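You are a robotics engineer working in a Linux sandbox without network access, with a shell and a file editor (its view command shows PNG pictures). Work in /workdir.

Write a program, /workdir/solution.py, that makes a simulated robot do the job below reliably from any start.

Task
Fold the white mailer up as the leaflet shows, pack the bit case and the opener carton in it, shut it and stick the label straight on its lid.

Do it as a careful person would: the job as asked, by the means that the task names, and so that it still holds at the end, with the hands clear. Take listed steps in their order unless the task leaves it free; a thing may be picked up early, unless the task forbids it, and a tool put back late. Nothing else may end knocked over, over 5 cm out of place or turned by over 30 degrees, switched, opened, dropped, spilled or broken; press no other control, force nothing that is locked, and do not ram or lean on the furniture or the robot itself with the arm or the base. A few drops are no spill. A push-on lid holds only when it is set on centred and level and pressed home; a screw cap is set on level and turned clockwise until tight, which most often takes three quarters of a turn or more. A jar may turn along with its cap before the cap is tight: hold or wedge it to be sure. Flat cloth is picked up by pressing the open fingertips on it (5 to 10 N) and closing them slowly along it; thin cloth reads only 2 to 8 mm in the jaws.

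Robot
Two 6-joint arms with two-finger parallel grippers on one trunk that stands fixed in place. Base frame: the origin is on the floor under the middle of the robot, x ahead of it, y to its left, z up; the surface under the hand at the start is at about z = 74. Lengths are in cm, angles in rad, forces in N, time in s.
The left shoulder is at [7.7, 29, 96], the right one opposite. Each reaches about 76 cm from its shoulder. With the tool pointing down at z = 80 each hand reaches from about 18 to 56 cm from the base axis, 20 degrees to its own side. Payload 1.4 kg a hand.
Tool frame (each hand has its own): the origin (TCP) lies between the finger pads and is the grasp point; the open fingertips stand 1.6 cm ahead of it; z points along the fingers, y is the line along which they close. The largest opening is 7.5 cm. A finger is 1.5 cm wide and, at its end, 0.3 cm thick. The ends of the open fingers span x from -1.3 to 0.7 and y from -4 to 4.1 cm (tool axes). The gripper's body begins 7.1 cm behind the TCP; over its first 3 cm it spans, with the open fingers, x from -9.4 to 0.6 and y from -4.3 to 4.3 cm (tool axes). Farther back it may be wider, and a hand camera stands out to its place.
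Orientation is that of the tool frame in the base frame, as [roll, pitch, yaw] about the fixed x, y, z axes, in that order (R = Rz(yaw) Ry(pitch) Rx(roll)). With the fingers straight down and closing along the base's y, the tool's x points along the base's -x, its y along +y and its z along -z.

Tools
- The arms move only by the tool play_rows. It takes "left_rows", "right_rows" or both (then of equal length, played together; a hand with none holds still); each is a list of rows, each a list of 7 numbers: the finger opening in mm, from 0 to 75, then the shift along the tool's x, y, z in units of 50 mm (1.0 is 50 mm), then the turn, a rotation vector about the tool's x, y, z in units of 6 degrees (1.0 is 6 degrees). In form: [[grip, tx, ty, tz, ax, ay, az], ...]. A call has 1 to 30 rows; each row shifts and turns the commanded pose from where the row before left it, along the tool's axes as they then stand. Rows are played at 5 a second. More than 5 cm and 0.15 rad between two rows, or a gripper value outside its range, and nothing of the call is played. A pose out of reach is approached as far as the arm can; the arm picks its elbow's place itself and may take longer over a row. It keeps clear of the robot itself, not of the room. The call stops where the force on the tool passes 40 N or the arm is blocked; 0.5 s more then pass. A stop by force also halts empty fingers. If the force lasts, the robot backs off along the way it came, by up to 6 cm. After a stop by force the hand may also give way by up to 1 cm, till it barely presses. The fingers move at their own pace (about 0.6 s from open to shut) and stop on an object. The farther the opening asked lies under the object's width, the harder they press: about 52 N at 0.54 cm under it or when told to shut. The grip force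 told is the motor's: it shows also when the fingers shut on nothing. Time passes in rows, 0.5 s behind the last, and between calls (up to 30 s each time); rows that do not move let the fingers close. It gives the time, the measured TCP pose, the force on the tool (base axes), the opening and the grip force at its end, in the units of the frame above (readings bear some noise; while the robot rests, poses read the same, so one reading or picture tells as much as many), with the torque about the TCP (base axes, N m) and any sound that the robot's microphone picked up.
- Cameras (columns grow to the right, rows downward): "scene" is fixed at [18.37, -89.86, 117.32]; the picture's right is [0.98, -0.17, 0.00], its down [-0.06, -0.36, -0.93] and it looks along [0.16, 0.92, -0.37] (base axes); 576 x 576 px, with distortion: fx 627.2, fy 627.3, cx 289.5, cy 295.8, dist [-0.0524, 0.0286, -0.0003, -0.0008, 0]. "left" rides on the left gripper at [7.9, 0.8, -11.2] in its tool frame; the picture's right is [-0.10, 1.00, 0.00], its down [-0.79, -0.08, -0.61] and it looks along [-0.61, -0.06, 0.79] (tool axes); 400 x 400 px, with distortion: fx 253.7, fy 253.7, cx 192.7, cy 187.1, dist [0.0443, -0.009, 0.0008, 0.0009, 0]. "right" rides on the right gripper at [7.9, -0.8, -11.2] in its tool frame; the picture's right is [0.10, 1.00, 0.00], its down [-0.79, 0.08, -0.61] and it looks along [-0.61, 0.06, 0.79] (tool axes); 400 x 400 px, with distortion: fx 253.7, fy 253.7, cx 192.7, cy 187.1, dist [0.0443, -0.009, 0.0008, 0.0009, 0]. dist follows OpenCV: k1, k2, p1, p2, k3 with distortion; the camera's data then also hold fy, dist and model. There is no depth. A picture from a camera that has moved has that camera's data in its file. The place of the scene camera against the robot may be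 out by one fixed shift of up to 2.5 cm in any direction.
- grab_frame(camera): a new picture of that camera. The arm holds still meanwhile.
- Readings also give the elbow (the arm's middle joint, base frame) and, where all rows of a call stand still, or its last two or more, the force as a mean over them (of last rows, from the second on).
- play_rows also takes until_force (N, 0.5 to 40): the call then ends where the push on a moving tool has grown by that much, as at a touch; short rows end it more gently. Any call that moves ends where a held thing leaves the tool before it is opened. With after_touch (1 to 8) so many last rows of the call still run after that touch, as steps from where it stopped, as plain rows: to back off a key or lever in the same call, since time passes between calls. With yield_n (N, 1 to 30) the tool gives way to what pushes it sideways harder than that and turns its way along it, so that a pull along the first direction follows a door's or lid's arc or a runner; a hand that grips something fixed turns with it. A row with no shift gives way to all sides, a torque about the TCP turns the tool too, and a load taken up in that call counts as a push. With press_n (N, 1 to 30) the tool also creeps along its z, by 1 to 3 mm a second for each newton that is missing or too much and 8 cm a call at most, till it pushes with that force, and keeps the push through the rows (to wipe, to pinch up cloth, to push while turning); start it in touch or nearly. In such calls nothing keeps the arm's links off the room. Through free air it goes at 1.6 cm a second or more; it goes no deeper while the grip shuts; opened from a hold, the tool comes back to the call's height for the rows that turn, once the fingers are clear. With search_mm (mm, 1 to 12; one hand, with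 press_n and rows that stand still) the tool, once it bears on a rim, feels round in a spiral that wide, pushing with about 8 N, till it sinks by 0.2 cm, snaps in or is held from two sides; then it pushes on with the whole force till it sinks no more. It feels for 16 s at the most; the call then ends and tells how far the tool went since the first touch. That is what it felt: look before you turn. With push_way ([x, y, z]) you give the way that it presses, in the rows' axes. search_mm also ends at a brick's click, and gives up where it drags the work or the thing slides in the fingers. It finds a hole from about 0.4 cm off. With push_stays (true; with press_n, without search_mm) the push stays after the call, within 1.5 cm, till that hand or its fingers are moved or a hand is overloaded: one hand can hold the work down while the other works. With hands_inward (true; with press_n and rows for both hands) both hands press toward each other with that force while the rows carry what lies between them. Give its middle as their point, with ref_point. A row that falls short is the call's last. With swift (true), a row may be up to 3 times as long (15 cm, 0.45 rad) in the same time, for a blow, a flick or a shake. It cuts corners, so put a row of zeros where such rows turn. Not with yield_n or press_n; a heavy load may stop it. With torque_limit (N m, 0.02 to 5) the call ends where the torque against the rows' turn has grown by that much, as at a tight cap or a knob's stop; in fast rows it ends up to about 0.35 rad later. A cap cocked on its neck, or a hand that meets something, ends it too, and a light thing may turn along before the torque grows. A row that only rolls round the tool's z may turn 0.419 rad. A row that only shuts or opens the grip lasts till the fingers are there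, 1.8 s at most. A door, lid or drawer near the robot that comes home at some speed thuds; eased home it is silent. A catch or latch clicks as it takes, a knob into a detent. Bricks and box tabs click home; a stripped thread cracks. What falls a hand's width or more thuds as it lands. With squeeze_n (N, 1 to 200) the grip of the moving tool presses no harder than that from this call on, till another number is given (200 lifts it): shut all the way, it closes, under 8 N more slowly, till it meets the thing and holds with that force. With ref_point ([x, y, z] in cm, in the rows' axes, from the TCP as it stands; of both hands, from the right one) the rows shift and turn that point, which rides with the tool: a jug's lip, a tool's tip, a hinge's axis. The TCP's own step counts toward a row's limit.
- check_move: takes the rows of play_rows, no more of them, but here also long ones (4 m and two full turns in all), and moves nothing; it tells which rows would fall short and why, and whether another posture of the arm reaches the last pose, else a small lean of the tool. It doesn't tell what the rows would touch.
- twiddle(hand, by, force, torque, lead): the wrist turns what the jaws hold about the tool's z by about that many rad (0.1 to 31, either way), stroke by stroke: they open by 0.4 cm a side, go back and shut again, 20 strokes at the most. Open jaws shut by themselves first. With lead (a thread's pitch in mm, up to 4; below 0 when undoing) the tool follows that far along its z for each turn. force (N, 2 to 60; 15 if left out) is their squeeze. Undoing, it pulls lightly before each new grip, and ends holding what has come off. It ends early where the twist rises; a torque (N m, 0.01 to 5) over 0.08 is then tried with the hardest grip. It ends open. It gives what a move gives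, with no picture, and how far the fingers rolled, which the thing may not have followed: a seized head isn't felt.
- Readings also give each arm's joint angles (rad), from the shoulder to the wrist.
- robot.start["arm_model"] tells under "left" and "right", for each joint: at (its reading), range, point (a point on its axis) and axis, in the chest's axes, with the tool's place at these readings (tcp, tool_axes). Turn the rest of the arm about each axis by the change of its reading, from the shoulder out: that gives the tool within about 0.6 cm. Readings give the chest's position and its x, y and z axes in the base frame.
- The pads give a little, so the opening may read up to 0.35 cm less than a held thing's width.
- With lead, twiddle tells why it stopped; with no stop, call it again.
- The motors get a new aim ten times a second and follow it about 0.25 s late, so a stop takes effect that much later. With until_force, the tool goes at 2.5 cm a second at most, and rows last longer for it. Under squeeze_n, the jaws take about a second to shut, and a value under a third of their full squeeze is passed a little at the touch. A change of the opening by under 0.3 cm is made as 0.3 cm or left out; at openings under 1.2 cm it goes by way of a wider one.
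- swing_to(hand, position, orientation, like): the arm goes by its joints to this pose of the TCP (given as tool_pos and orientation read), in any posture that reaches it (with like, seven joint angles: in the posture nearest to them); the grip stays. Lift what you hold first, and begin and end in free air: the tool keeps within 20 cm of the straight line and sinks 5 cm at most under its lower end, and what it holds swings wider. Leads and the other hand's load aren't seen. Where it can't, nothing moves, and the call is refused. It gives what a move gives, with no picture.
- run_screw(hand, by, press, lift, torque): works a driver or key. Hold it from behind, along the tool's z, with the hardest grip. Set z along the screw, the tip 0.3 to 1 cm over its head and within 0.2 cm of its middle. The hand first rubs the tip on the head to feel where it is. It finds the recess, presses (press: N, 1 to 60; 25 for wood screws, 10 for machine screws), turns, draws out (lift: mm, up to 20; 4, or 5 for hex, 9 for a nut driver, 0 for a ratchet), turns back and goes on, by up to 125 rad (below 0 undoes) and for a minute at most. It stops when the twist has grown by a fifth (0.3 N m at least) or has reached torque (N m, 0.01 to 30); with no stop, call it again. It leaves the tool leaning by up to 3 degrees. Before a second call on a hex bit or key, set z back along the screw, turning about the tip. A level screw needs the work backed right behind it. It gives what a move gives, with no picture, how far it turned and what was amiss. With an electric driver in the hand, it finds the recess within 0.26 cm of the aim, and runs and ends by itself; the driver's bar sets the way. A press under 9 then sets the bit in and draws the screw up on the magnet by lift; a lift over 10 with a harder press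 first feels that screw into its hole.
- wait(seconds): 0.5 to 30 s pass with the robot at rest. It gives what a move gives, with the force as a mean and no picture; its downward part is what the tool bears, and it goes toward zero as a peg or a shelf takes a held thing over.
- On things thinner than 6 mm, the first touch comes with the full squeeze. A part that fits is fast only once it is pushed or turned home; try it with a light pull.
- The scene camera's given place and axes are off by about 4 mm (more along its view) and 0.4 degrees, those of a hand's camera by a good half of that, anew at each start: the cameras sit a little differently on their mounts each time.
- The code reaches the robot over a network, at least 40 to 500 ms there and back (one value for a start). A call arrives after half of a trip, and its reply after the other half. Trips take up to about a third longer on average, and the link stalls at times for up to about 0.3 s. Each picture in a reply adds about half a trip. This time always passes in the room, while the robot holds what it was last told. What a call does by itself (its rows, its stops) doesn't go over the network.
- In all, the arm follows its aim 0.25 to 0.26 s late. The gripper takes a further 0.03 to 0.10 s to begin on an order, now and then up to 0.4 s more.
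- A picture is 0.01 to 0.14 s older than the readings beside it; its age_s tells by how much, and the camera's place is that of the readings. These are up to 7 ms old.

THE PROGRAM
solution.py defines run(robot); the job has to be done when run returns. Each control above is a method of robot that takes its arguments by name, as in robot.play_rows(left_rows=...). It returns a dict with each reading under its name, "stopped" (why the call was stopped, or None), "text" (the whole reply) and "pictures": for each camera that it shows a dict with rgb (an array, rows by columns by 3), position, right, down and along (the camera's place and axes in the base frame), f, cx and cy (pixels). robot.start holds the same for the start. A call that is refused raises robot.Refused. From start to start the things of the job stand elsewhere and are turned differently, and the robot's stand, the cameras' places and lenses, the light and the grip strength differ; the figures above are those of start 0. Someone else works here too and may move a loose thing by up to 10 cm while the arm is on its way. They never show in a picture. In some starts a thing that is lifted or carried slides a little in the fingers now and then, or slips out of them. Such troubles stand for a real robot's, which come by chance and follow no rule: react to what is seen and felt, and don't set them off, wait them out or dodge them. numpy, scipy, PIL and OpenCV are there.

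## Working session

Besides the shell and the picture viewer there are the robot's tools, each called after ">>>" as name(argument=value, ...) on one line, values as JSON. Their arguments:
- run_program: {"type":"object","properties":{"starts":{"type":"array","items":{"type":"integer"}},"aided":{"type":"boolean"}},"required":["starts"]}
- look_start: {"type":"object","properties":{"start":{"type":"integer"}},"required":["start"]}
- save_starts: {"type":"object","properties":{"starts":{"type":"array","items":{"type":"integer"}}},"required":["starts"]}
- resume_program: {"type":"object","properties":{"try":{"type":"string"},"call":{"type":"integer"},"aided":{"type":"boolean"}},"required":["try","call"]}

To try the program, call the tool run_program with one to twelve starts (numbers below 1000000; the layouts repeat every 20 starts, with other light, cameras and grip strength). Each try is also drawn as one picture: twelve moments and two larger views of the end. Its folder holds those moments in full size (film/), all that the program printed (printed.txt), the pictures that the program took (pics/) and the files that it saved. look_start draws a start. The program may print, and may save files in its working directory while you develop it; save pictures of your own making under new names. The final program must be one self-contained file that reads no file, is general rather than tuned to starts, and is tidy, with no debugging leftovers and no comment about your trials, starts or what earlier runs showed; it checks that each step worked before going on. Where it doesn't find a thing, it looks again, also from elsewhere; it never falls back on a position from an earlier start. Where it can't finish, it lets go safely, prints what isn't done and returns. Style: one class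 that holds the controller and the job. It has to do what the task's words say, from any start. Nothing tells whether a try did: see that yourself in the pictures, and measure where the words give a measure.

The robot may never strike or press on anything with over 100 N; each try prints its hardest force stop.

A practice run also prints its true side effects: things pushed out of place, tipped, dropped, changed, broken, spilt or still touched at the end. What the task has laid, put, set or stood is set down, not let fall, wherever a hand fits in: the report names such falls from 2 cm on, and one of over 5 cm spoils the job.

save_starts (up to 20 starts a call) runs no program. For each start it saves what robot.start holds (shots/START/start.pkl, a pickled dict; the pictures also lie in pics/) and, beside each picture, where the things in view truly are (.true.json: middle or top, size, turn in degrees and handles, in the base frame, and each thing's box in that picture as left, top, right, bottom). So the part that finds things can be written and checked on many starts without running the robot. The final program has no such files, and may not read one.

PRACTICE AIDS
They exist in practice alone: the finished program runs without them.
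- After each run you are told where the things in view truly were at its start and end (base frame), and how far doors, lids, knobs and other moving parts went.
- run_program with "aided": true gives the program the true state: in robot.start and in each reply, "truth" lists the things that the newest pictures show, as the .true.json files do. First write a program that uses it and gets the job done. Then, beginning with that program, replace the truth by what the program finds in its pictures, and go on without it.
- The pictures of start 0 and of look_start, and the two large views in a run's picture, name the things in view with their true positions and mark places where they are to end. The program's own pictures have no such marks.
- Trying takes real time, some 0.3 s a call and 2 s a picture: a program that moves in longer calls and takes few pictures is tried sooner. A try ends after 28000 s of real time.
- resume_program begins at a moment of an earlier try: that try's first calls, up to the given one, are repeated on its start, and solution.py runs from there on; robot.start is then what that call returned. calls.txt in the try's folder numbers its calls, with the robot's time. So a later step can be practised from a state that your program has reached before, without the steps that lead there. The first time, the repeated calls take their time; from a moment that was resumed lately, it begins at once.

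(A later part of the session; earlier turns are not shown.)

```bash
cd /workdir && cat src/4_steps.py | tail -n +421
```

```text
    # ------------------------------------------------------------ tuck flap, packing, wings, shutting

    def crease_tuck(self):
        self.withdraw(RIGHT, to=PARKED)
        self.hold_by_side(TUCK_PLACE)
        self.withdraw(RIGHT)
        self.look()
        back, lid = self.lid_angles()
        self.fly(RIGHT, tuck_pinch(back, lid, 32, 4, -16), tuck_pinch(back, lid, 32, y=-11), grip=75, step=2.5)
        self.go(RIGHT, tuck_pinch(back, lid, 32), step=1.5)
        self.pinch(RIGHT, 'the tuck flap')
        self.go(RIGHT, *[tuck_pinch(back, lid + (47 - lid) * part, 32 + 78 * part) for part in np.linspace(0.1, 1, 10)])
        self.wait(3)
        self.go(RIGHT, *[tuck_pinch(back, 47 + (lid - 47) * part, 110 - 48 * part) for part in np.linspace(0.2, 1, 5)])
        self.set_grip(30, RIGHT)
        self.go(RIGHT, tuck_pinch(back, lid, 62, 5, -12), free=True)
        self.folds['tuck'] = 58
        self.withdraw(RIGHT)
        self.look({'tuck': (0, 20, 40, 60)})
        self.expect(self.folds['tuck'] > 45, 'the tuck flap springs back')

    def stand_box(self):
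        """Leave the box standing in its last place, with both hands free to look at it."""
        self.withdraw(*[hand for hand in HANDS if not self.holds(hand, most=1.3)])
        if not self.holds(LEFT, most=1.3):
            self.look()
        if self.holds(LEFT, most=1.3) or (np.abs(self.box - LAST_PLACE) > (2.5, 3.5, 10)).any():
            self.hold_by_side(LAST_PLACE)
            self.go(LEFT, side_pinch(LEFT))
            self.set_grip(35, LEFT)
            self.go(LEFT, side_pinch(LEFT, 11), free=True)
            self.withdraw(*HANDS)
            self.look()

    def packing_place(self):
        return vec(*to_base(self.box, PACKING_PLACE)[:2], self.box[2] - 90)

    def pack(self, name):
        self.stand_box()
        self.withdraw(RIGHT, to=PARKED)
        if np.linalg.norm(self.items[name][:2] - self.box[:2]) > 7:
            axes, place = self.pick(name, self.packing_place())
            beside = to_frame(place, to_base(self.box, (-2, 20.5, 3.7))), axes
            self.carry([*self.swing(LEFT, beside, place), shifted(beside, z=6), (9.7 * EZ, axes)], place)
            self.set_down(place, LEVELS[name])
        else:
            self.fly(LEFT, (12 * EZ, tool(-90, 0)), grip=75)
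        seen = spot(self.shoot(LEFT), name, LEVELS[name])
        self.go(LEFT, shifted(self.aim(LEFT), x=-1, y=18), step=4, free=True)
        if not seen or np.linalg.norm(seen[0][:2] - self.box[:2]) > 5:
            self.items[name] = vec(*to_base(self.box, 20 * EY)[:2], 0)
            self.expect(False, f'the {name} is not in the box')

    def centre_carton(self):
        """Take the packed carton up again and put it in the middle, where the lid's wings pass its ends."""
        name, place, axes = 'opener carton', self.packing_place(), tool(0, 15)
        approach = [(to_frame(place, to_base(self.box, point)), axes) for point in ((-4, 14, 13), (-3, 0, 12))]
        self.withdraw(RIGHT, to=PARKED)
        self.fly(LEFT, *approach, (8 * EZ, axes), grip=66, frame=place)
        seen = spot(self.shoot(LEFT), name, LEVELS[name])
        self.expect(seen and abs(wrap(seen[0][2] - place[2], 180)) < 20, f'the {name} does not lie along the box')
        carton = vec(*to_base(place, to_frame(place, (*seen[0][:2], TABLE)) * EY)[:2], place[2])
        carton[2] += wrap(seen[0][2] - place[2], 180)
        self.go(LEFT, (8 * EZ, axes), ((LEVELS[name] + 0.7) * EZ, axes), step=0.5, frame=carton, until_force=15)
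        self.lift(name, carton, axes, LEVELS[name])
        self.carry([((LEVELS[name] + 3.7) * EZ, axes)], place)
        self.set_down(place, LEVELS[name])
        self.go(LEFT, *approach[::-1], free=True, frame=place)
        self.withdraw(*HANDS)
        self.look()

    def crease_wings(self):
        """Pinch both wings and twist each in turn, while the other hand steadies the lid."""
        back, lid = self.lid_angles()

        def wing(hand, angle, **offsets):
            return wing_pinch(hand, back, lid, angle, **offsets)

        self.both(lambda hand: self.swing(hand, wing(hand, 28, aside=3.5, along=11)) + [wing(hand, 28, aside=2)],
                  grip=75)
        self.both(lambda hand: [wing(hand, 28), wing(hand, 35)], step=1.2)
        self.set_grip(0, LEFT, RIGHT)
        self.expect(self.holds(LEFT) and self.holds(RIGHT), 'a hand missed its wing')
        self.move({LEFT: [wing(LEFT, angle) for angle in np.linspace(45, 120, 9)], RIGHT: [wing(RIGHT, 40)]})
        self.wait(3)
        self.move({LEFT: [wing(LEFT, angle) for angle in np.linspace(110, 45, 8)],
                   RIGHT: [wing(RIGHT, angle) for angle in np.linspace(40, 120, 9)]})
        self.wait(3)
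        self.move({LEFT: [wing(LEFT, angle) for angle in np.linspace(50, 65, 6)],
                   RIGHT: [wing(RIGHT, angle) for angle in np.linspace(110, 65, 6)]})
        self.set_grip(30, LEFT, RIGHT)
        self.both(lambda hand: [wing(hand, 65, depth=8), wing(hand, 50, depth=10)], free=True)
        self.folds.update({'left wing': 62, 'right wing': 62})

    def swing_lid(self, angle, rest):
        """Clamp both wings against the lid, so that they stay square, and bend the lid; it springs back to rest."""
        back, lid = np.minimum(self.lid_angles(), 137)

        def clamp(places, grip=None, **options):
            ways = {hand: [wing_clamp(hand, back, *place, grip) for place in places] for hand in HANDS}
            self.both(lambda hand: [way for way, _ in ways[hand]], grip=ways[LEFT][-1][1], **options)

        clamp([(lid, 11.5, 3.5)], 55)
        clamp([(lid, 8.5, 3.5), (lid, 6.1, 3.3)], 55, step=1)
        for y, over in ((5.6, 2.8), (5, 2), (4.6, 1.3)):
            clamp([(lid, y, over)], step=0.5)
        for part in np.linspace(lid, angle, 13)[1:].reshape(3, 4):
            clamp([(between, 4.6, 1.3) for between in part])
        self.wait(4)
        clamp([(angle + (rest - angle) * part, y, over)
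               for part, y, over in ((0.2, 5.8, 2.8), (0.55, 8, 3.2), (0.7, 10, 3.2))], 40, step=1.2)
        self.both(lambda hand: [shifted(self.aim(hand), y=SIDE[hand], z=5)], free=True)
        self.folds.update({'back': 87, 'lid': rest - 87, 'left wing': 95, 'right wing': 95})
        self.withdraw(*HANDS)
        self.look(WINGS_DOUBTS)

    def fold_wings(self):
        """Turn the wings in and leave the lid leaning forwards; if it leans that way already, open it first."""
        if self.folds['lid'] > 0:
            self.swing_lid(52, 70)
        self.stand_box()
        if abs(self.carton_offset) > 0.8:
            self.centre_carton()
        if min(self.folds[f'{hand} wing'] for hand in HANDS) < 45:
            self.crease_wings()
            self.look()
        self.swing_lid(135, 105)
        self.expect(min(self.folds[f'{hand} wing'] for hand in HANDS) > 83, 'the wings spring back')
        self.expect(abs(self.carton_offset) < 1.1, 'the opener carton has slid under a wing')

    def lower_lid(self):
        """Lower the lid with the left hand while the right steers the tuck flap in behind the front wall."""
        back, lid, tuck = 88, self.lid_angles()[1], self.folds['tuck']
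        start = tuck_push(back, lid, tuck, 1.2)
        self.move({LEFT: self.swing(LEFT, (vec(10, 12, 14), tool(-90, 45))) + [lid_push(back, lid, off=2.5)],
                   RIGHT: self.swing(RIGHT, shifted(start, y=-14, z=1)) + [shifted(start, y=-4, z=2)]},
                  grip=0, free=True)
        self.go(RIGHT, shifted(start, z=0.7), *[tuck_push(back, angle, tuck + 0.35 * (angle - lid), 1.2)
                                                for angle in np.linspace(lid, 126, 5)], step=1)
        self.go(LEFT, lid_push(back, 122, off=2), lid_push(back, 122), lid_push(back, 128), step=0.8)
        self.move({LEFT: [lid_push(back, angle) for angle in (132, 136, 140)],
                   RIGHT: [tuck_push(back, angle, tuck + 8, 1.2) for angle in (130, 132, 134)]}, step=0.8)
        self.move({LEFT: [lid_push(back, 140)],
                   RIGHT: [tuck_push(back, 136, tuck - 12, 2.5), tuck_push(back, 139, tuck - 10),
                           *[tuck_push(back, 139, angle) for angle in np.linspace(tuck, 118, 6)]]}, step=0.7, free=True)
        for angle, bend, radius in ((142, 120, 3.8), (147, 120, 3.6), (152, 118, 3.3), (156, 114, 2.9), (159, 109, 2.5)):
            self.move({LEFT: [lid_push(back, angle + 1.5)], RIGHT: [tuck_push(back, angle, bend, radius)]},
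                      step=0.5, free=True)
        self.go(RIGHT, shifted(self.aim(RIGHT), x=-2, z=0.6), (vec(-8, -8, 12), self.aim(RIGHT)[1]), step=1)

    def shut(self):
        """Lower the lid, press it home and feel that it is down. A lid that has sprung out is creased anew."""
        if 30 < self.folds['lid'] < 59:
            self.fold_wings()
        if self.folds['lid'] < 59:
            self.lower_lid()
        else:
            self.fly(LEFT, (vec(2, 12, 15), tool(-90, 45)), lid_push(88, 135), lid_push(88, 150), grip=0)
        self.go(LEFT, *[lid_push(88, angle) for angle in (167, 174, 180)], lid_push(88, 180, 15), step=0.5)
        self.wait(6)
        down = self.tip(LEFT)[0][2] < LID_TOP + 0.95
        self.go(LEFT, *[lid_push(88, angle) for angle in (180, 170, 160, 130)], step=0.7)
        self.folds.update({'back': 89, 'lid': 92, 'tuck': 88, 'left wing': 90, 'right wing': 90})
        self.withdraw(*HANDS)
        self.look(LID_DOUBTS)
        self.expect(down and self.folds['lid'] > 82, 'the lid does not shut')

    # ------------------------------------------------------------ the label

    def label_grasp(self, label):
        """The droop and the hold that leave the right arm most room both to peel the label and to lay it."""
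        def room(choice):
            grip = vec(LABEL_GRIP, 0, LABEL_HEIGHT), label_axes(choice[0], choice[1][2])
            peel = [shifted(grip, x=x, z=z) for x, z in ((-4, 4), (-4, 0.8), (0, 0), (1, 8))]
            lay = [label_way(*choice, 7), label_way(*choice, 0.7), shifted(label_way(*choice, 1.8), x=-3)]
            return min(self.slack(RIGHT, peel, label), self.slack(RIGHT, lay, self.box), 0.2) - choice[0] / 500

        return max(((droop, vec(LABEL_GRIP, 0, skew)) for droop in range(25, 61, 5) for skew in range(10, 56, 5)),
                   key=room)

    def peel_label(self):
        label = self.find(RIGHT, 'label')
        droop, hold = self.label_grasp(label)
        grip = vec(LABEL_GRIP, 0, LABEL_HEIGHT), label_axes(droop, hold[2])
        self.fly(RIGHT, shifted(grip, x=-4, z=4), shifted(grip, x=-4, z=0.8), grip=30, frame=label)
        self.go(RIGHT, shifted(grip, x=-2, z=0.3), grip, step=0.8, frame=label, until_force=20)
        self.set_grip(0, RIGHT)
        self.go(RIGHT, *[shifted(grip, x=x, z=z) for x, z in ((0, 1), (0.3, 2.5), (0.8, 4.5), (1, 7), (0, 9))],
                step=0.6, frame=label)
        shot = self.shoot(RIGHT)
        points = to_base(label, list(itertools.product((1, 2, 3), (-2, 0, 2), [LABEL_HEIGHT])))
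        self.expect((sample(shot['light'], project(shot, points)) > 0).mean() < 0.3, 'the label stayed on its feeder')
        self.label_hold = droop, hold

    def measure_hold(self, hold):
        """Show the label to the left camera, to see how it really sits in the right hand."""
        self.fly(RIGHT, (vec(37, -8.5, 11), rot_z(65) @ label_axes(18, 0)), step=2.5, frame=ORIGIN)
        point, axes = self.tip(RIGHT, ORIGIN)
        plane = axes @ label_axes(0, hold[2]).T @ rot_y(4)
        for view in (tool(-60, 20), tool(-40, 24)):
            self.fly(LEFT, (point - hold[0] * plane[:, 0] - 11 * view[:, 2], view), grip=75, frame=ORIGIN)
            seen = spot(seen_from(self.shoot_past_fingers(LEFT), point + TABLE * EZ, plane), 'label')
            if seen and seen[1] < 0.8 and np.linalg.norm(seen[0][:2] - VIEW_CENTRE[:2]) < 5:
                grip = to_frame(seen[0], VIEW_CENTRE)[:2]
                hold = vec(*np.clip(hold[:2], grip - 0.4, grip + 0.4), hold[2] - seen[0][2])
                break
        self.withdraw(LEFT)
        return hold

    def lay_label(self):
        """Lay the label down from its far end, hold that end down with the left hand and let go."""
        droop, hold = self.label_hold
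        hold = self.measure_hold(hold)
        self.look()
        self.fly(RIGHT, label_way(droop, hold, 8), step=2.5)
        touch = (SIZES['label'][0] / 2 - hold[0]) * sin(droop)
        self.go(RIGHT, *[label_way(droop, hold, height) for height in np.linspace(touch + 0.5, 0.7, 5)], step=0.5)
        self.fly(LEFT, lid_touch(LEFT, 3, 9, 5), lid_touch(LEFT, 2.8, z=2), grip=0)
        self.go(LEFT, lid_touch(LEFT, 2.8), lid_touch(LEFT, 2.8, force=6), step=0.6)
        release = label_way(droop, hold, 1.2)
        self.go(RIGHT, release, grip=12)
        self.label_hold = None
        self.go(RIGHT, shifted(release, x=-3, z=0.6), step=0.5, free=True)
        self.go(RIGHT, shifted(release, x=-3, z=4), free=True)

    def stick_label(self):
        """Lay the label, rub it flat while the right hand holds the box, and see that its print is on the lid."""
        if self.label_hold:
            self.lay_label()
        self.withdraw(RIGHT)
        self.press(RIGHT, [lid_touch(RIGHT, 0, -6, 4), lid_touch(RIGHT, 0, -5.4)], 13, grip=0)
        for y in (0, 1.8, -1.8):
            self.go(LEFT, *[lid_touch(LEFT, x, y, z, force) for x, z, force in (
                (3.2, 0.8, 0), (3.2, 0, 0), (3.2, 0, 4), (-3.6, 0, 4), (-3.6, 0, 0), (-3.6, 0.8, 0))], step=1)
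        self.go(LEFT, lid_touch(LEFT, -3, z=3), lid_touch(LEFT, 0, 12, 8), free=True)
        self.go(RIGHT, lid_touch(RIGHT, 0, -5.4), lid_touch(RIGHT, 0, -6, 4), free=True)
        self.withdraw(*HANDS)
        self.look(LID_DOUBTS)
        self.expect(self.folds['lid'] > 82, 'the lid has come open')
        centre = to_base(self.box, LABEL_PLACE)
        self.fly(LEFT, self.overlook(LEFT, centre - TABLE * EZ, 12), frame=ORIGIN)
        shot = seen_from(self.shoot(LEFT), centre, rot_z(self.box[2]))
        light = top_view(shot, shot['light'], VIEW_CENTRE[0] + np.arange(-4, 4, 0.1), np.arange(-3, 3, 0.1), 0)
        self.withdraw(LEFT)
        self.expect((light < cv2.blur(light, (15, 15)) - 0.1).mean() > 0.04, 'the label is not seen on the lid')

    # ------------------------------------------------------------ the whole job

    def prepare(self):
        """Find the blank and choose its place: nearer, clear of the leaflet, but with its floor still on the table."""
        self.find_blank()
        self.flat_place = vec(np.clip(self.box[0] - 6, 28.3, 35.5), 0, 0)
        self.survey(WIDE_STATIONS)

    def square_blank(self):
        self.centre()
        self.survey(CLOSE_STATIONS)

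    def steps(self):
        """Each step's name, its method, and the angles at which a failed attempt may leave its folds."""
        return [
            ('find the mailer', self.prepare, None),
            ('make room', self.clear_table, None),
            ('square the mailer', self.square_blank, None),
            ('fold the back wall', self.fold_back_wall,
             {'back': range(0, 110, 12), 'lid': range(-30, 31, 15), **WING_DOUBTS}),
            ('fold the front wall', self.fold_front_wall, {'front': range(0, 110, 12)}),
            ('fold the left side', lambda: self.fold_side(LEFT), side_doubts(LEFT)),
            ('fold the right side', lambda: self.fold_side(RIGHT), side_doubts(RIGHT)),
            ('crease the tuck flap', self.crease_tuck, {'tuck': range(0, 70, 15)}),
            ('pack the bit case', lambda: self.pack('bit case'), {}),
            ('pack the opener carton', lambda: self.pack('opener carton'), {}),
            ('fold the wings', self.fold_wings, WINGS_DOUBTS),
            ('shut the lid', self.shut, LID_DOUBTS),
            ('peel the label', self.peel_label, {}),
            ('stick the label on', self.stick_label, None)]

    def let_go(self):
        """Put back what is being carried and take both hands off the work."""
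        if self.carried:
            name, axes, _ = self.carried
            self.carry([shifted(self.tip(LEFT), z=10 - self.tip(LEFT)[0][2])], self.box)
            self.carry(self.swing(LEFT, (10 * EZ, axes), self.items[name]), self.items[name])
            self.set_down(self.items[name], 0)
        for hand in HANDS:
            self.back_out(hand)

    def attempt(self, name, *actions):
        try:
            for action in actions:
                action()
        except (RuntimeError, self.robot.Refused) as trouble:
            print(f'Trying to {name}: {trouble}.')
            return False
        return True

    def complete(self, name, step, doubts):
        """Do a step; after a failure, let go, see how things stand and take it up again."""
        def review():
            if doubts is not None:
                self.withdraw(*HANDS)
                self.look(doubts)

        return self.attempt(name, step) or any(self.attempt(name, self.let_go, review, step) for _ in range(5))

    def run(self):
        steps = self.steps()
        while steps and self.complete(*steps[0]):
            del steps[0]
        if steps:
            any(self.attempt('let go', self.let_go) for _ in range(3))
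            print('Not done: ' + ', '.join(name for name, *_ in steps) + '.')


def run(robot):
    MailerJob(robot).run()
```

```bash
cd /workdir && cat lg.sh; W=260 ./lg.sh 126 77 tuck | head -120
```

```text
#!/bin/bash
# lg.sh RUN START FROM [TO]
sed -n "/^== $3 /,/^== ${4:-zzz} /p" /workdir/runs/$1_start$2/log.txt | grep -v '^misfits\|^$' | sed 's/\. / /g; s/\.\]/]/g; s/-0 /0 /g; s/-0\]/0]/g; s/ e\[0 0 0 *\]//g' | cut -c1-${W:-200}
== tuck call 317
318 [564] crease_tuck:1601 R[-2.9 -36.1 18.2] e[0.1 -0.1 0.2] F[3 1 1] o7.49 | box[0   0.3 -0.1]
319 [565] hold_by_side:1592 R[-4.3 -49.9 18 ] e[0 -0.1 0 ] F[-2 2 -2] o7.49 
320 [567] hold_by_side:1593 L[-1.2 9.1 3.3] e[-0.2 0.1 -0.3] F[1 0 -3] o0.86 | box[-0.1  0.3 -0.3]t2
321 [570] hold_by_side:1595 L[-1.3 9 2.9] e[-0.3 0 -0.1] F[-4 -1 16] o0.86 | box[-0.3  0.1 -1.1]t1
322 [572] crease_tuck:1603 R[-1.2 -20.8 14.9] e[-0.2 0.2 -0.1] F[-4 -1 -1] o7.49 | box[-0.2  0.1 -1.1]t1
325 LOOK crease_tuck:1604 [37.2 3.2 -0.9] back98 lid-38 Lwing-5 w0.02 136/196 ERR [0.4 0 0.3] back+14 lid-12 Lwing-15
326 [577] crease_tuck:1606 R[9.6 -10.9 17.9] e[-0.1 0.1 0.2] F[-2 0 1] o7.49 | box[-0.3 0   0.1]t1
327 [579] crease_tuck:1607 R[11.4 -5 17.3] e[1.8 -1.5 -0.3] F[-2 -9 2] o7.49 | lid -29 box[ 0.4 -0.1  4.2]t4
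328 [580] crease_tuck:1608 R[10.2 -3.5 17.7] e[0.5 0 0 ] F[-2 -1 1] o0.0 | lid -24 box[0.3 0.9 3 ]
!!!! FAIL crease the tuck flap the right hand missed the tuck flap ['crease_tuck:1608']
330 [582] back_out:1034 L[-1.4 9.4 2.9] e[0.1 0.1 0.1] F[-2 3 1] o0.86 
331 [584] back_out:1036 L[-1.5 9.3 2.9] F[0 0 0] o3.36 
332 [586] back_out:1039 L[-5.7 9.2 14.8] e[-0.3 0 -0.2] F[0 0 -3] o3.36 
333 [587] back_out:1034 R[10.1 -3.6 17.5] e[0 -0.1 -0.1] F[-4 -2 -1] o0.0 
334 [588] back_out:1039 R[9.8 -8.6 22.2] e[0.1 -0.1 -0.3] F[0 0 -3] o0.0 
335 [592] review:1898 L[-0.9 21 15 ] e[0.1 0 0 ] F[-5 -1 -1] o7.49 R[-1 -20.9 15 ] e[0 0.1 0 ] F[4 1 1] o7.49 
338 LOOK review:1899 [37.6 4.1 2.2] back87 lid-27 Lwing8 w0.04 255/338 ERR [0.1 0 0.1] 
339 [596] crease_tuck:1601 R[-2.8 -36.1 18.2] e[0.2 -0.1 0.2] F[0 0 -2] o7.49 | box[-0.1 0  -0.1]
340 [599] hold_by_side:1585 L[-1.1 9 8.1] e[-0.1 0 0.1] F[1 0 2] o3.49 
341 [601] hold_by_side:1586 L[-1.1 9 2.9] e[-0.1 0 -0.1] F[-1 0 2] o3.49 
342 [602] hold_by_side:1587 L[-1.1 9 3 ] e[-0.1 0 0 ] F[1 1 2] o0.86 | box[-0.2  0.3 -0.7]
343 [604] hold_by_side:1592 R[-5 -37 18.1] e[0.1 -0.1 0.1] F[4 -2 1] o7.49 
344 [605] hold_by_side:1593 L[-1.1 9.1 3.4] e[-0.1 0.1 -0.2] F[0 0 -4] o0.86 
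345 [607] hold_by_side:1595 L[-1.4 9.2 2.8] e[-0.4 0.2 -0.2] F[-4 2 16] o0.86 
346 [609] crease_tuck:1603 R[-1.2 -20.8 15 ] e[-0.2 0.2 0 ] F[0 0 2] o7.49 
349 LOOK crease_tuck:1604 [37 3.4 -0.9] back94 tuck-4 Lwing-4 w0.02 133/199 ERR [0.3 0 -0.4] back+10 lid-4 tuck-4 Lwing-14
350 [614] crease_tuck:1606 R[8.8 -11 18.1] e[-0.1 0 0 ] F[-2 -1 0] o7.49 | box[-0.3  0   0.4]
351 [615] crease_tuck:1607 R[8.8 -3.6 18.1] e[-0.1 -0.1 0 ] F[-1 -2 1] o7.49 
352 [617] crease_tuck:1608 R[8.9 -3.6 18.2] e[0 -0.1 0 ] F[-4 -2 -1] o0.0 
!!!! FAIL crease the tuck flap the right hand missed the tuck flap ['crease_tuck:1608']
354 [619] back_out:1034 L[-1.3 8.8 2.9] e[0.2 0 0.1] F[-5 3 6] o0.86 
355 [620] back_out:1036 L[-1.3 8.7 2.9] e[0.2 -0.1 0.1] F[-1 1 2] o3.36 
356 [622] back_out:1039 L[-5.4 8.5 14.8] e[-0.1 -0.1 -0.2] F[-1 2 -2] o3.36 
357 [623] back_out:1034 R[9 -3.7 18.2] e[0.1 -0.1 0 ] F[2 2 1] o0.0 
358 [625] back_out:1039 R[8.3 -8.9 22.7] e[0.1 -0.3 -0.3] F[-4 -1 -2] o0.0 
359 [628] review:1898 L[-0.8 21.1 15.1] e[0.2 0.1 0.1] F[-3 -1 -1] o7.49 R[-0.9 -20.8 15.1] e[0.1 0.2 0.1] F[4 1 0] o7.49 
362 LOOK review:1899 [36.8 3.4 -0.3] back87 tuck0 Lwing7 w0.03 241/327 ERR [0 -0.1 0.1] 
363 [632] crease_tuck:1601 R[-3 -36.1 17.9] e[0 -0.1 -0.1] F[-1 2 -2] o7.49 | box[0   0.1 -0.1]
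364 [636] hold_by_side:1585 L[-1.1 9 8.1] e[-0.1 0 0.1] F[0 0 2] o3.49 
365 [637] hold_by_side:1586 L[-1.1 8.9 3 ] e[-0.1 -0.1 0 ] F[0 1 2] o3.49 
366 [638] hold_by_side:1587 L[-1.1 8.9 2.9] e[-0.1 -0.1 -0.1] F[-3 2 1] o0.86 
367 [640] hold_by_side:1592 R[-2.7 -36.3 18 ] e[-0.1 0.1 0 ] F[-3 1 -1] o7.49 
368 [641] hold_by_side:1593 L[-1.2 9 3.4] e[-0.2 0 -0.2] F[1 0 -3] o0.86 | box[-0.2  0.3 -0.4]
369 [643] hold_by_side:1595 L[-1.4 9.1 2.8] e[-0.4 0.1 -0.2] F[1 0 16] o0.86 
370 [645] crease_tuck:1603 R[-1 -20.9 15.2] e[0 0.1 0.2] F[0 0 2] o7.49 
373 LOOK crease_tuck:1604 [38.3 3.3 0 ] back100 lid-40 w0.02 173/208 ERR [1.6 0 0.7] back+16 lid-14 Lwing-4
374 [650] crease_tuck:1606 R[9.4 -10.9 17.8] e[-0.1 0.1 0.2] F[-1 0 2] o7.49 | box[-1.6  0  -0.7]
375 [652] crease_tuck:1607 R[9.5 -3.5 17.6] e[-0.1 0 0 ] F[4 2 2] o7.49 
376 [653] crease_tuck:1608 R[9.3 -3.4 17.6] e[-0.3 0.1 0.1] F[3 1 4] o0.22 | lid -21 tuck 28
377 [656] crease_tuck:1609 R[9.5 -3.4 14.9] e[0.1 0.1 0.1] F[0 1 4] o0.22 | lid -35 tuck 108
378 [660] crease_tuck:1610 
379 [663] crease_tuck:1611 R[8.5 -3.4 17.3] e[0.1 0.1 0 ] F[-4 -2 -1] o0.19 | lid -23 tuck 61
380 [664] crease_tuck:1612 R[8.6 -3.5 17.2] e[0.1 0 0 ] F[1 1 1] o3.01 
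381 [666] crease_tuck:1613 R[7.1 -12 19.5] e[0.1 0 -0.1] F[4 1 0] o3.01 
382 [668] crease_tuck:1615 R[-1 -20.9 15.1] e[0 0.1 0.1] F[-4 -1 -1] o7.46 
385 LOOK crease_tuck:1616 [38.6 3.3 0.3] tuck62 w0.02 165/215 ERR [1.9 0 1 ] back+16 lid-16
== case call 385
386 [672] stand_box:1621 R[-1.1 -21.1 14.9] e[-0.1 -0.1 -0.1] F[-4 -1 -1] o7.46 | box[-1.9  0  -1 ]
387 [673] hold_by_side:1593 L[-1.1 9.3 3.6] e[-0.1 0.3 0 ] F[-2 0 -3] o0.86 | box[-0.2  0.4 -0.3]
388 [676] hold_by_side:1595 L[-1.3 9.1 2.8] e[-0.3 0.1 -0.2] F[-2 2 15] o0.86 
389 [677] stand_box:1626 L[-1 9.1 3.1] e[0 0.1 0.1] F[-3 1 1] o0.86 | box[ 0   0.2 -0.5]
390 [678] stand_box:1627 L[-1 9 3.1] e[0 0 0.1] F[1 -1 0] o3.46 | Ltop 78
391 [680] stand_box:1628 L[-1 9 10.9] e[0 0 -0.1] F[0 0 -4] o3.46 
392 [683] stand_box:1629 L[-1 21.1 15.1] e[0 0.1 0.1] F[-1 -1 -1] o7.46 R[-1 -21.1 15 ] e[0 -0.1 0 ] F[-4 -2 0] o7.46 
395 LOOK stand_box:1630 [39 9 6.8] back87 lid-25 w0.04 228/328 ERR [0 -0.2 0.3] 
396 [687] pack:1637 R[-2.7 -36.1 17.9] e[0.3 -0.1 -0.1] F[3 0 0] o7.46 
397 [691] pick:1195 L[2.2 25.8 11.6] e[0.1 -0.1 -0.1] F[-5 0 0] o7.46 
found bit case [34.9 35.1  0 ] error [-0.37, -0.1] 1.0 pictures 1
399 [694] pick:1197 L[-1 26.7 3.4] e[-0.1 0.3 0.2] F[0 0 1] o7.46 
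401 [697] pick:1199 L[-0.9 26.3 0.7] e[0 -0.1 0 ] F[0 1 2] o7.46 
403 [701] lift:1205 L[-0.9 26.3 0.6] e[0 -0.1 -0.1] F[3 0 1] o4.77 
404 [702] lift:1207 L[-1.1 26.3 3.4] e[-0.2 -0.1 -0.3] F[0 1 -3] o4.77 
405 [708] pack:1641 L[0.2 -0.7 9.7] e[-0.1 -0.2 0 ] F[-4 3 -1] o4.77 | b[ 0  -0.8 10.2 -0.5]
407 [712] set_down:1225 L[0.7 -0.5 1 ] e[0.2 -0.4 0.2] F[-4 2 2] o4.77 | lid -30 b[ 0.4 -0.8  1.5  0.7] box[ 0.2  0.2 -0.6]t1
408 [713] set_down:1226 L[0.7 -0.5 0.9] e[0.2 -0.4 0.2] F[1 0 2] o5.79 | lid -31 b[ 0.4 -0.8  1.2  0.7]
409 [714] set_down:1228 L[0.4 -0.3 9.8] e[-0.1 -0.2 -0.2] F[1 0 -1] o5.79 | lid -29
411 [717] pack:1646 L[-0.3 18 9.9] e[0.2 0.1 -0.1] F[4 -1 -2] o5.79 
== carton call 411
412 [718] stand_box:1621 L[-0.9 20.9 15 ] e[0.1 -0.1 0 ] F[2 0 -1] o7.49 R[-1.3 -20.8 15.1] e[-0.3 0.2 0.1] F[-5 -1 -2] o7.46 
415 LOOK stand_box:1623 [39.1 9.1 6.4] lid-29 w0.04 213/318 ERR [0 -0.2 0.2] 
416 [722] pack:1637 R[-2.9 -36.3 18.1] e[0.1 -0.3 0.1] F[3 0 0] o7.46 
417 [726] pick:1195 L[13.6 24.4 12 ] e[0 -0.1 0.1] F[-8 2 0] o7.49 
found opener carton [51 35  0] error [-0.34, -0.19] 0.0 pictures 1
419 [728] pick:1197 L[14.6 24.4 3.4] e[-0.1 0 0.2] F[0 0 2] o7.49 
421 [732] pick:1199 L[14.6 24.4 0.8] e[-0.1 0 0.1] F[0 0 1] o7.49 
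423 [736] lift:1205 L[14.4 24.5 0.6] e[-0.3 0 -0.1] F[-2 0 0] o4.13 
424 [737] lift:1207 L[14.4 24.5 3.3] e[-0.3 0 -0.4] F[-2 -1 -3] o4.13 
425 [744] pack:1641 L[0.4 -0.6 9.7] e[0.1 -0.1 0 ] F[-4 3 -2] o4.13 | o[ 0.3 -0.9 10.3 -0.3]
427 [747] set_down:1225 L[0.2 -0.1 2.6] e[-0.1 0.2 0 ] F[-1 0 1] o4.13 | o[ 0.1 -0.5  3.2 -1.3]
428 [748] set_down:1226 L[0.2 -0.2 2.6] e[-0.2 0.2 -0.1] F[-3 2 1] o5.12 
429 [750] set_down:1228 L[0.4 -0.2 9.6] e[0 0.1 -0.4] F[-1 0 -2] o5.12 
431 [752] pack:1646 L[-0.5 17.7 10 ] e[0.1 0 0 ] F[4 -2 0] o5.12 
== wings call 431
432 [754] stand_box:1621 L[-1 21 15] F[-2 0 -1] o7.49 R[-1.3 -20.6 15.1] e[-0.3 0.4 0.1] F[-5 -1 0] o7.46 
435 LOOK stand_box:1623 [39.1 9.2 6.3] w0.08 225/317 off-0.4 ERR [0 0 0.1] 
436 [760] crease_wings:1676 L[8 11.8 11.5] e[-0.1 0 0.2] F[0 2 1] o7.49 R[8.1 -11.8 11.4] e[0 -0.1 0.1] F[0 0 2] o7.46 | box[ 0.1  0  -0.1]
437 [762] crease_wings:1678 L[7.8 9.7 11.4] e[-0.2 0.1 0 ] F[1 1 3] o7.49 R[8 -9.7 11.3] e[0.1 -0.1 -0.1] F[3 0 -2] o7.46 
438 [763] crease_wings:1679 L[7.9 9.7 11.4] e[-0.1 0.1 0 ] F[0 1 0] o0.22 R[8 -9.4 11.9] e[0 0.2 0.5] F[-1 -1 2] o0.22 | lid -27 Lwing 32 Rwing 36 box[-0.6  0.9  2.8]
439 [768] crease_wings:1681 L[7.4 8.1 12 ] e[-0.1 0.9 0.3] F[0 10 2] o0.22 R[8 -9.4 12.1] e[0.2 0.2 0.6] F[1 -2 0] o0.22 | lid -23 Lwing 117 Rwing 43 b[ 0.4 -0.6  1.8  1 ] o[ 0.1 -0.4  3.7 -1 ] box[-0.7  0.5  4.7]t3
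440 [772] crease_wings:1682 | box[-0.7  0.4  4.9]t4
441 [776] crease_wings:1683 L[7.8 9.2 12 ] e[0 -0.3 0.4] F[3 -2 3] o0.22 R[7.8 -6.5 12.3] e[0.3 0.7 0.6] F[-6 -1 2] o0.22 | Lwing 38 Rwing 124 b[ 0.4 -0.6  2.1  0.9] box[-0.7  0   5.8]t5
442 [780] crease_wings:1685 | box[-0.7  0   5.8]t5
443 [783] crease_wings:1686 L[7.8 8.6 12.3] e[0.4 -0.3 0.6] F[3 -1 -2] o0.19 R[8 -8.8 12.4] e[0.6 0.1 0.7] F[2 1 4] o0.22 | lid -17 Lwing 57 Rwing 72 b[ 0.5 -0.6  2.5  0.4] o[ 0.5 -0.5  4.4 -1.6] box[-0.6 -0.1  6.3]t10
444 [785] crease_wings:1688 L[7.9 8.7 12.3] e[0.4 -0.3 0.6] F[0 0 0] o3.01 R[7.7 -8.9 12.1] e[0.2 0 0.3] F[-3 -2 0] o3.01 | lid -25 Lwing 60 Rwing 65 b[ 0.5 -0.4  1.2 -0.8] o[ 0.5 -0.2  3.1 -2.8] box[0.2 0.3 2.5]
445 [787] crease_wings:1689 L[2.4 14.5 15.1] e[0 -0.1 0 ] F[-3 -1 0] o3.01 R[2.6 -14.7 15 ] e[0.2 -0.2 0 ] F[0 0 2] o3.01 
448 LOOK fold_wings:1723 [39 9.3 9.4] lid-24 tuck65 Lwing59 Rwing65 w0.05 211/259 off0.3 ERR [-0.2 -0.2 0.7] tuck+6
449 [791] swing_lid:1700 L[7.6 12.1 11 ] F[2 0 0] o5.5 R[7.7 -12 11 ] e[0.1 0.1 0 ] F[-1 0 1] o5.5 | box[ 0.2  0.2 -0.7]
450 [794] swing_lid:1701 L[7.5 6.6 10.9] e[-0.3 -0.1 0 ] F[4 3 -2] o5.5 R[7.7 -6.6 10.9] e[-0.2 0.1 0 ] F[-5 -1 2] o5.5 | lid -30 Lwing 115 Rwing 116
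451 [795] swing_lid:1703 L[7.5 6.2 10.9] e[0.1 0.2 -0.3] F[4 3 -2] o3.52 R[7.4 -6.1 10.9] e[0 -0.1 -0.3] F[5 -1 -2] o3.52 | lid -24 Lwing 124 Rwing 133 box[ 0.1 -0.1 -1.4]
452 [796] swing_lid:1703 L[7.8 5.5 10.7] e[0 0.2 -0.2] F[-1 3 1] o2.85 R[7.8 -5.4 10.8] e[0 -0.1 -0.1] F[-5 -3 2] o2.82 | Lwing 135 Rwing 151 box[ 0.1 -0.4 -1.8]
453 [798] swing_lid:1703 L[8.1 5 10.5] e[-0.1 0.2 -0.2] F[0 3 2] o2.08 R[8.2 -5.1 10.6] e[0 -0.2 -0.1] F[-5 -4 1] o2.05 | tuck 59 Lwing 153 Rwing 164 b[ 0.4 -1.7  1.3 -0.4] o[ 0.6  1.9  3.1 -1.4] box[0  -0.5 -1.1]
454 [800] swing_lid:1705 L[6.1 4.8 11 ] e[-0.1 0 -0.2] F[1 2 0] o2.02 R[6.2 -4.8 11.1] e[0.1 0 -0.1] F[5 -1 -2] o2.05 | lid 0 Lwing 155
455 [801] swing_lid:1705 L[3.8 4.7 10.6] e[0 0.1 -0.2] F[2 2 -1] o1.44 R[3.9 -4.6 10.5] e[0 0 -0.2] F[4 0 -2] o1.44 | lid 24 tuck 55 Lwing 158 box[-0.3 -0.6 -0.4]
456 [803] swing_lid:1705 L[2.1 4.6 9.6] e[-0.2 0 0.2] F[0 1 0] o1.44 R[2.1 -4.6 9.5] e[-0.1 0 0 ] F[0 -1 2] o1.44 | lid 43 Lwing 160 Rwing 167
457 [808] swing_lid:1706 
458 [810] swing_lid:1707 L[2.8 9.9 10.2] e[-0.1 -0.1 -0.1] F[-2 -2 1] o4.03 R[3.1 -10 10.2] e[0.1 0 -0.2] F[-2 0 0] o3.94 | lid 18 Lwing 94 Rwing 98 box[-0.2 -0.9 -1.8]
459 [811] swing_lid:1709 L[2.8 11.1 15 ] e[-0.2 0.1 -0.3] F[0 -1 -2] o4.03 R[3.1 -11 15.1] e[0.1 0.1 -0.3] F[-1 0 -3] o3.94 
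460 [815] swing_lid:1711 L[-1 20.8 15.1] e[0 -0.2 0.1] F[0 0 -2] o7.49 R[-1 -21 15.1] e[0 0 0.1] F[-2 0 -2] o7.46 
463 LOOK swing_lid:1712 [39 8.5 8 ] Lwing90 Rwing99 w0.10 214/306 off2.4 ERR [0 0 0.4] back+4 tuck+9
```

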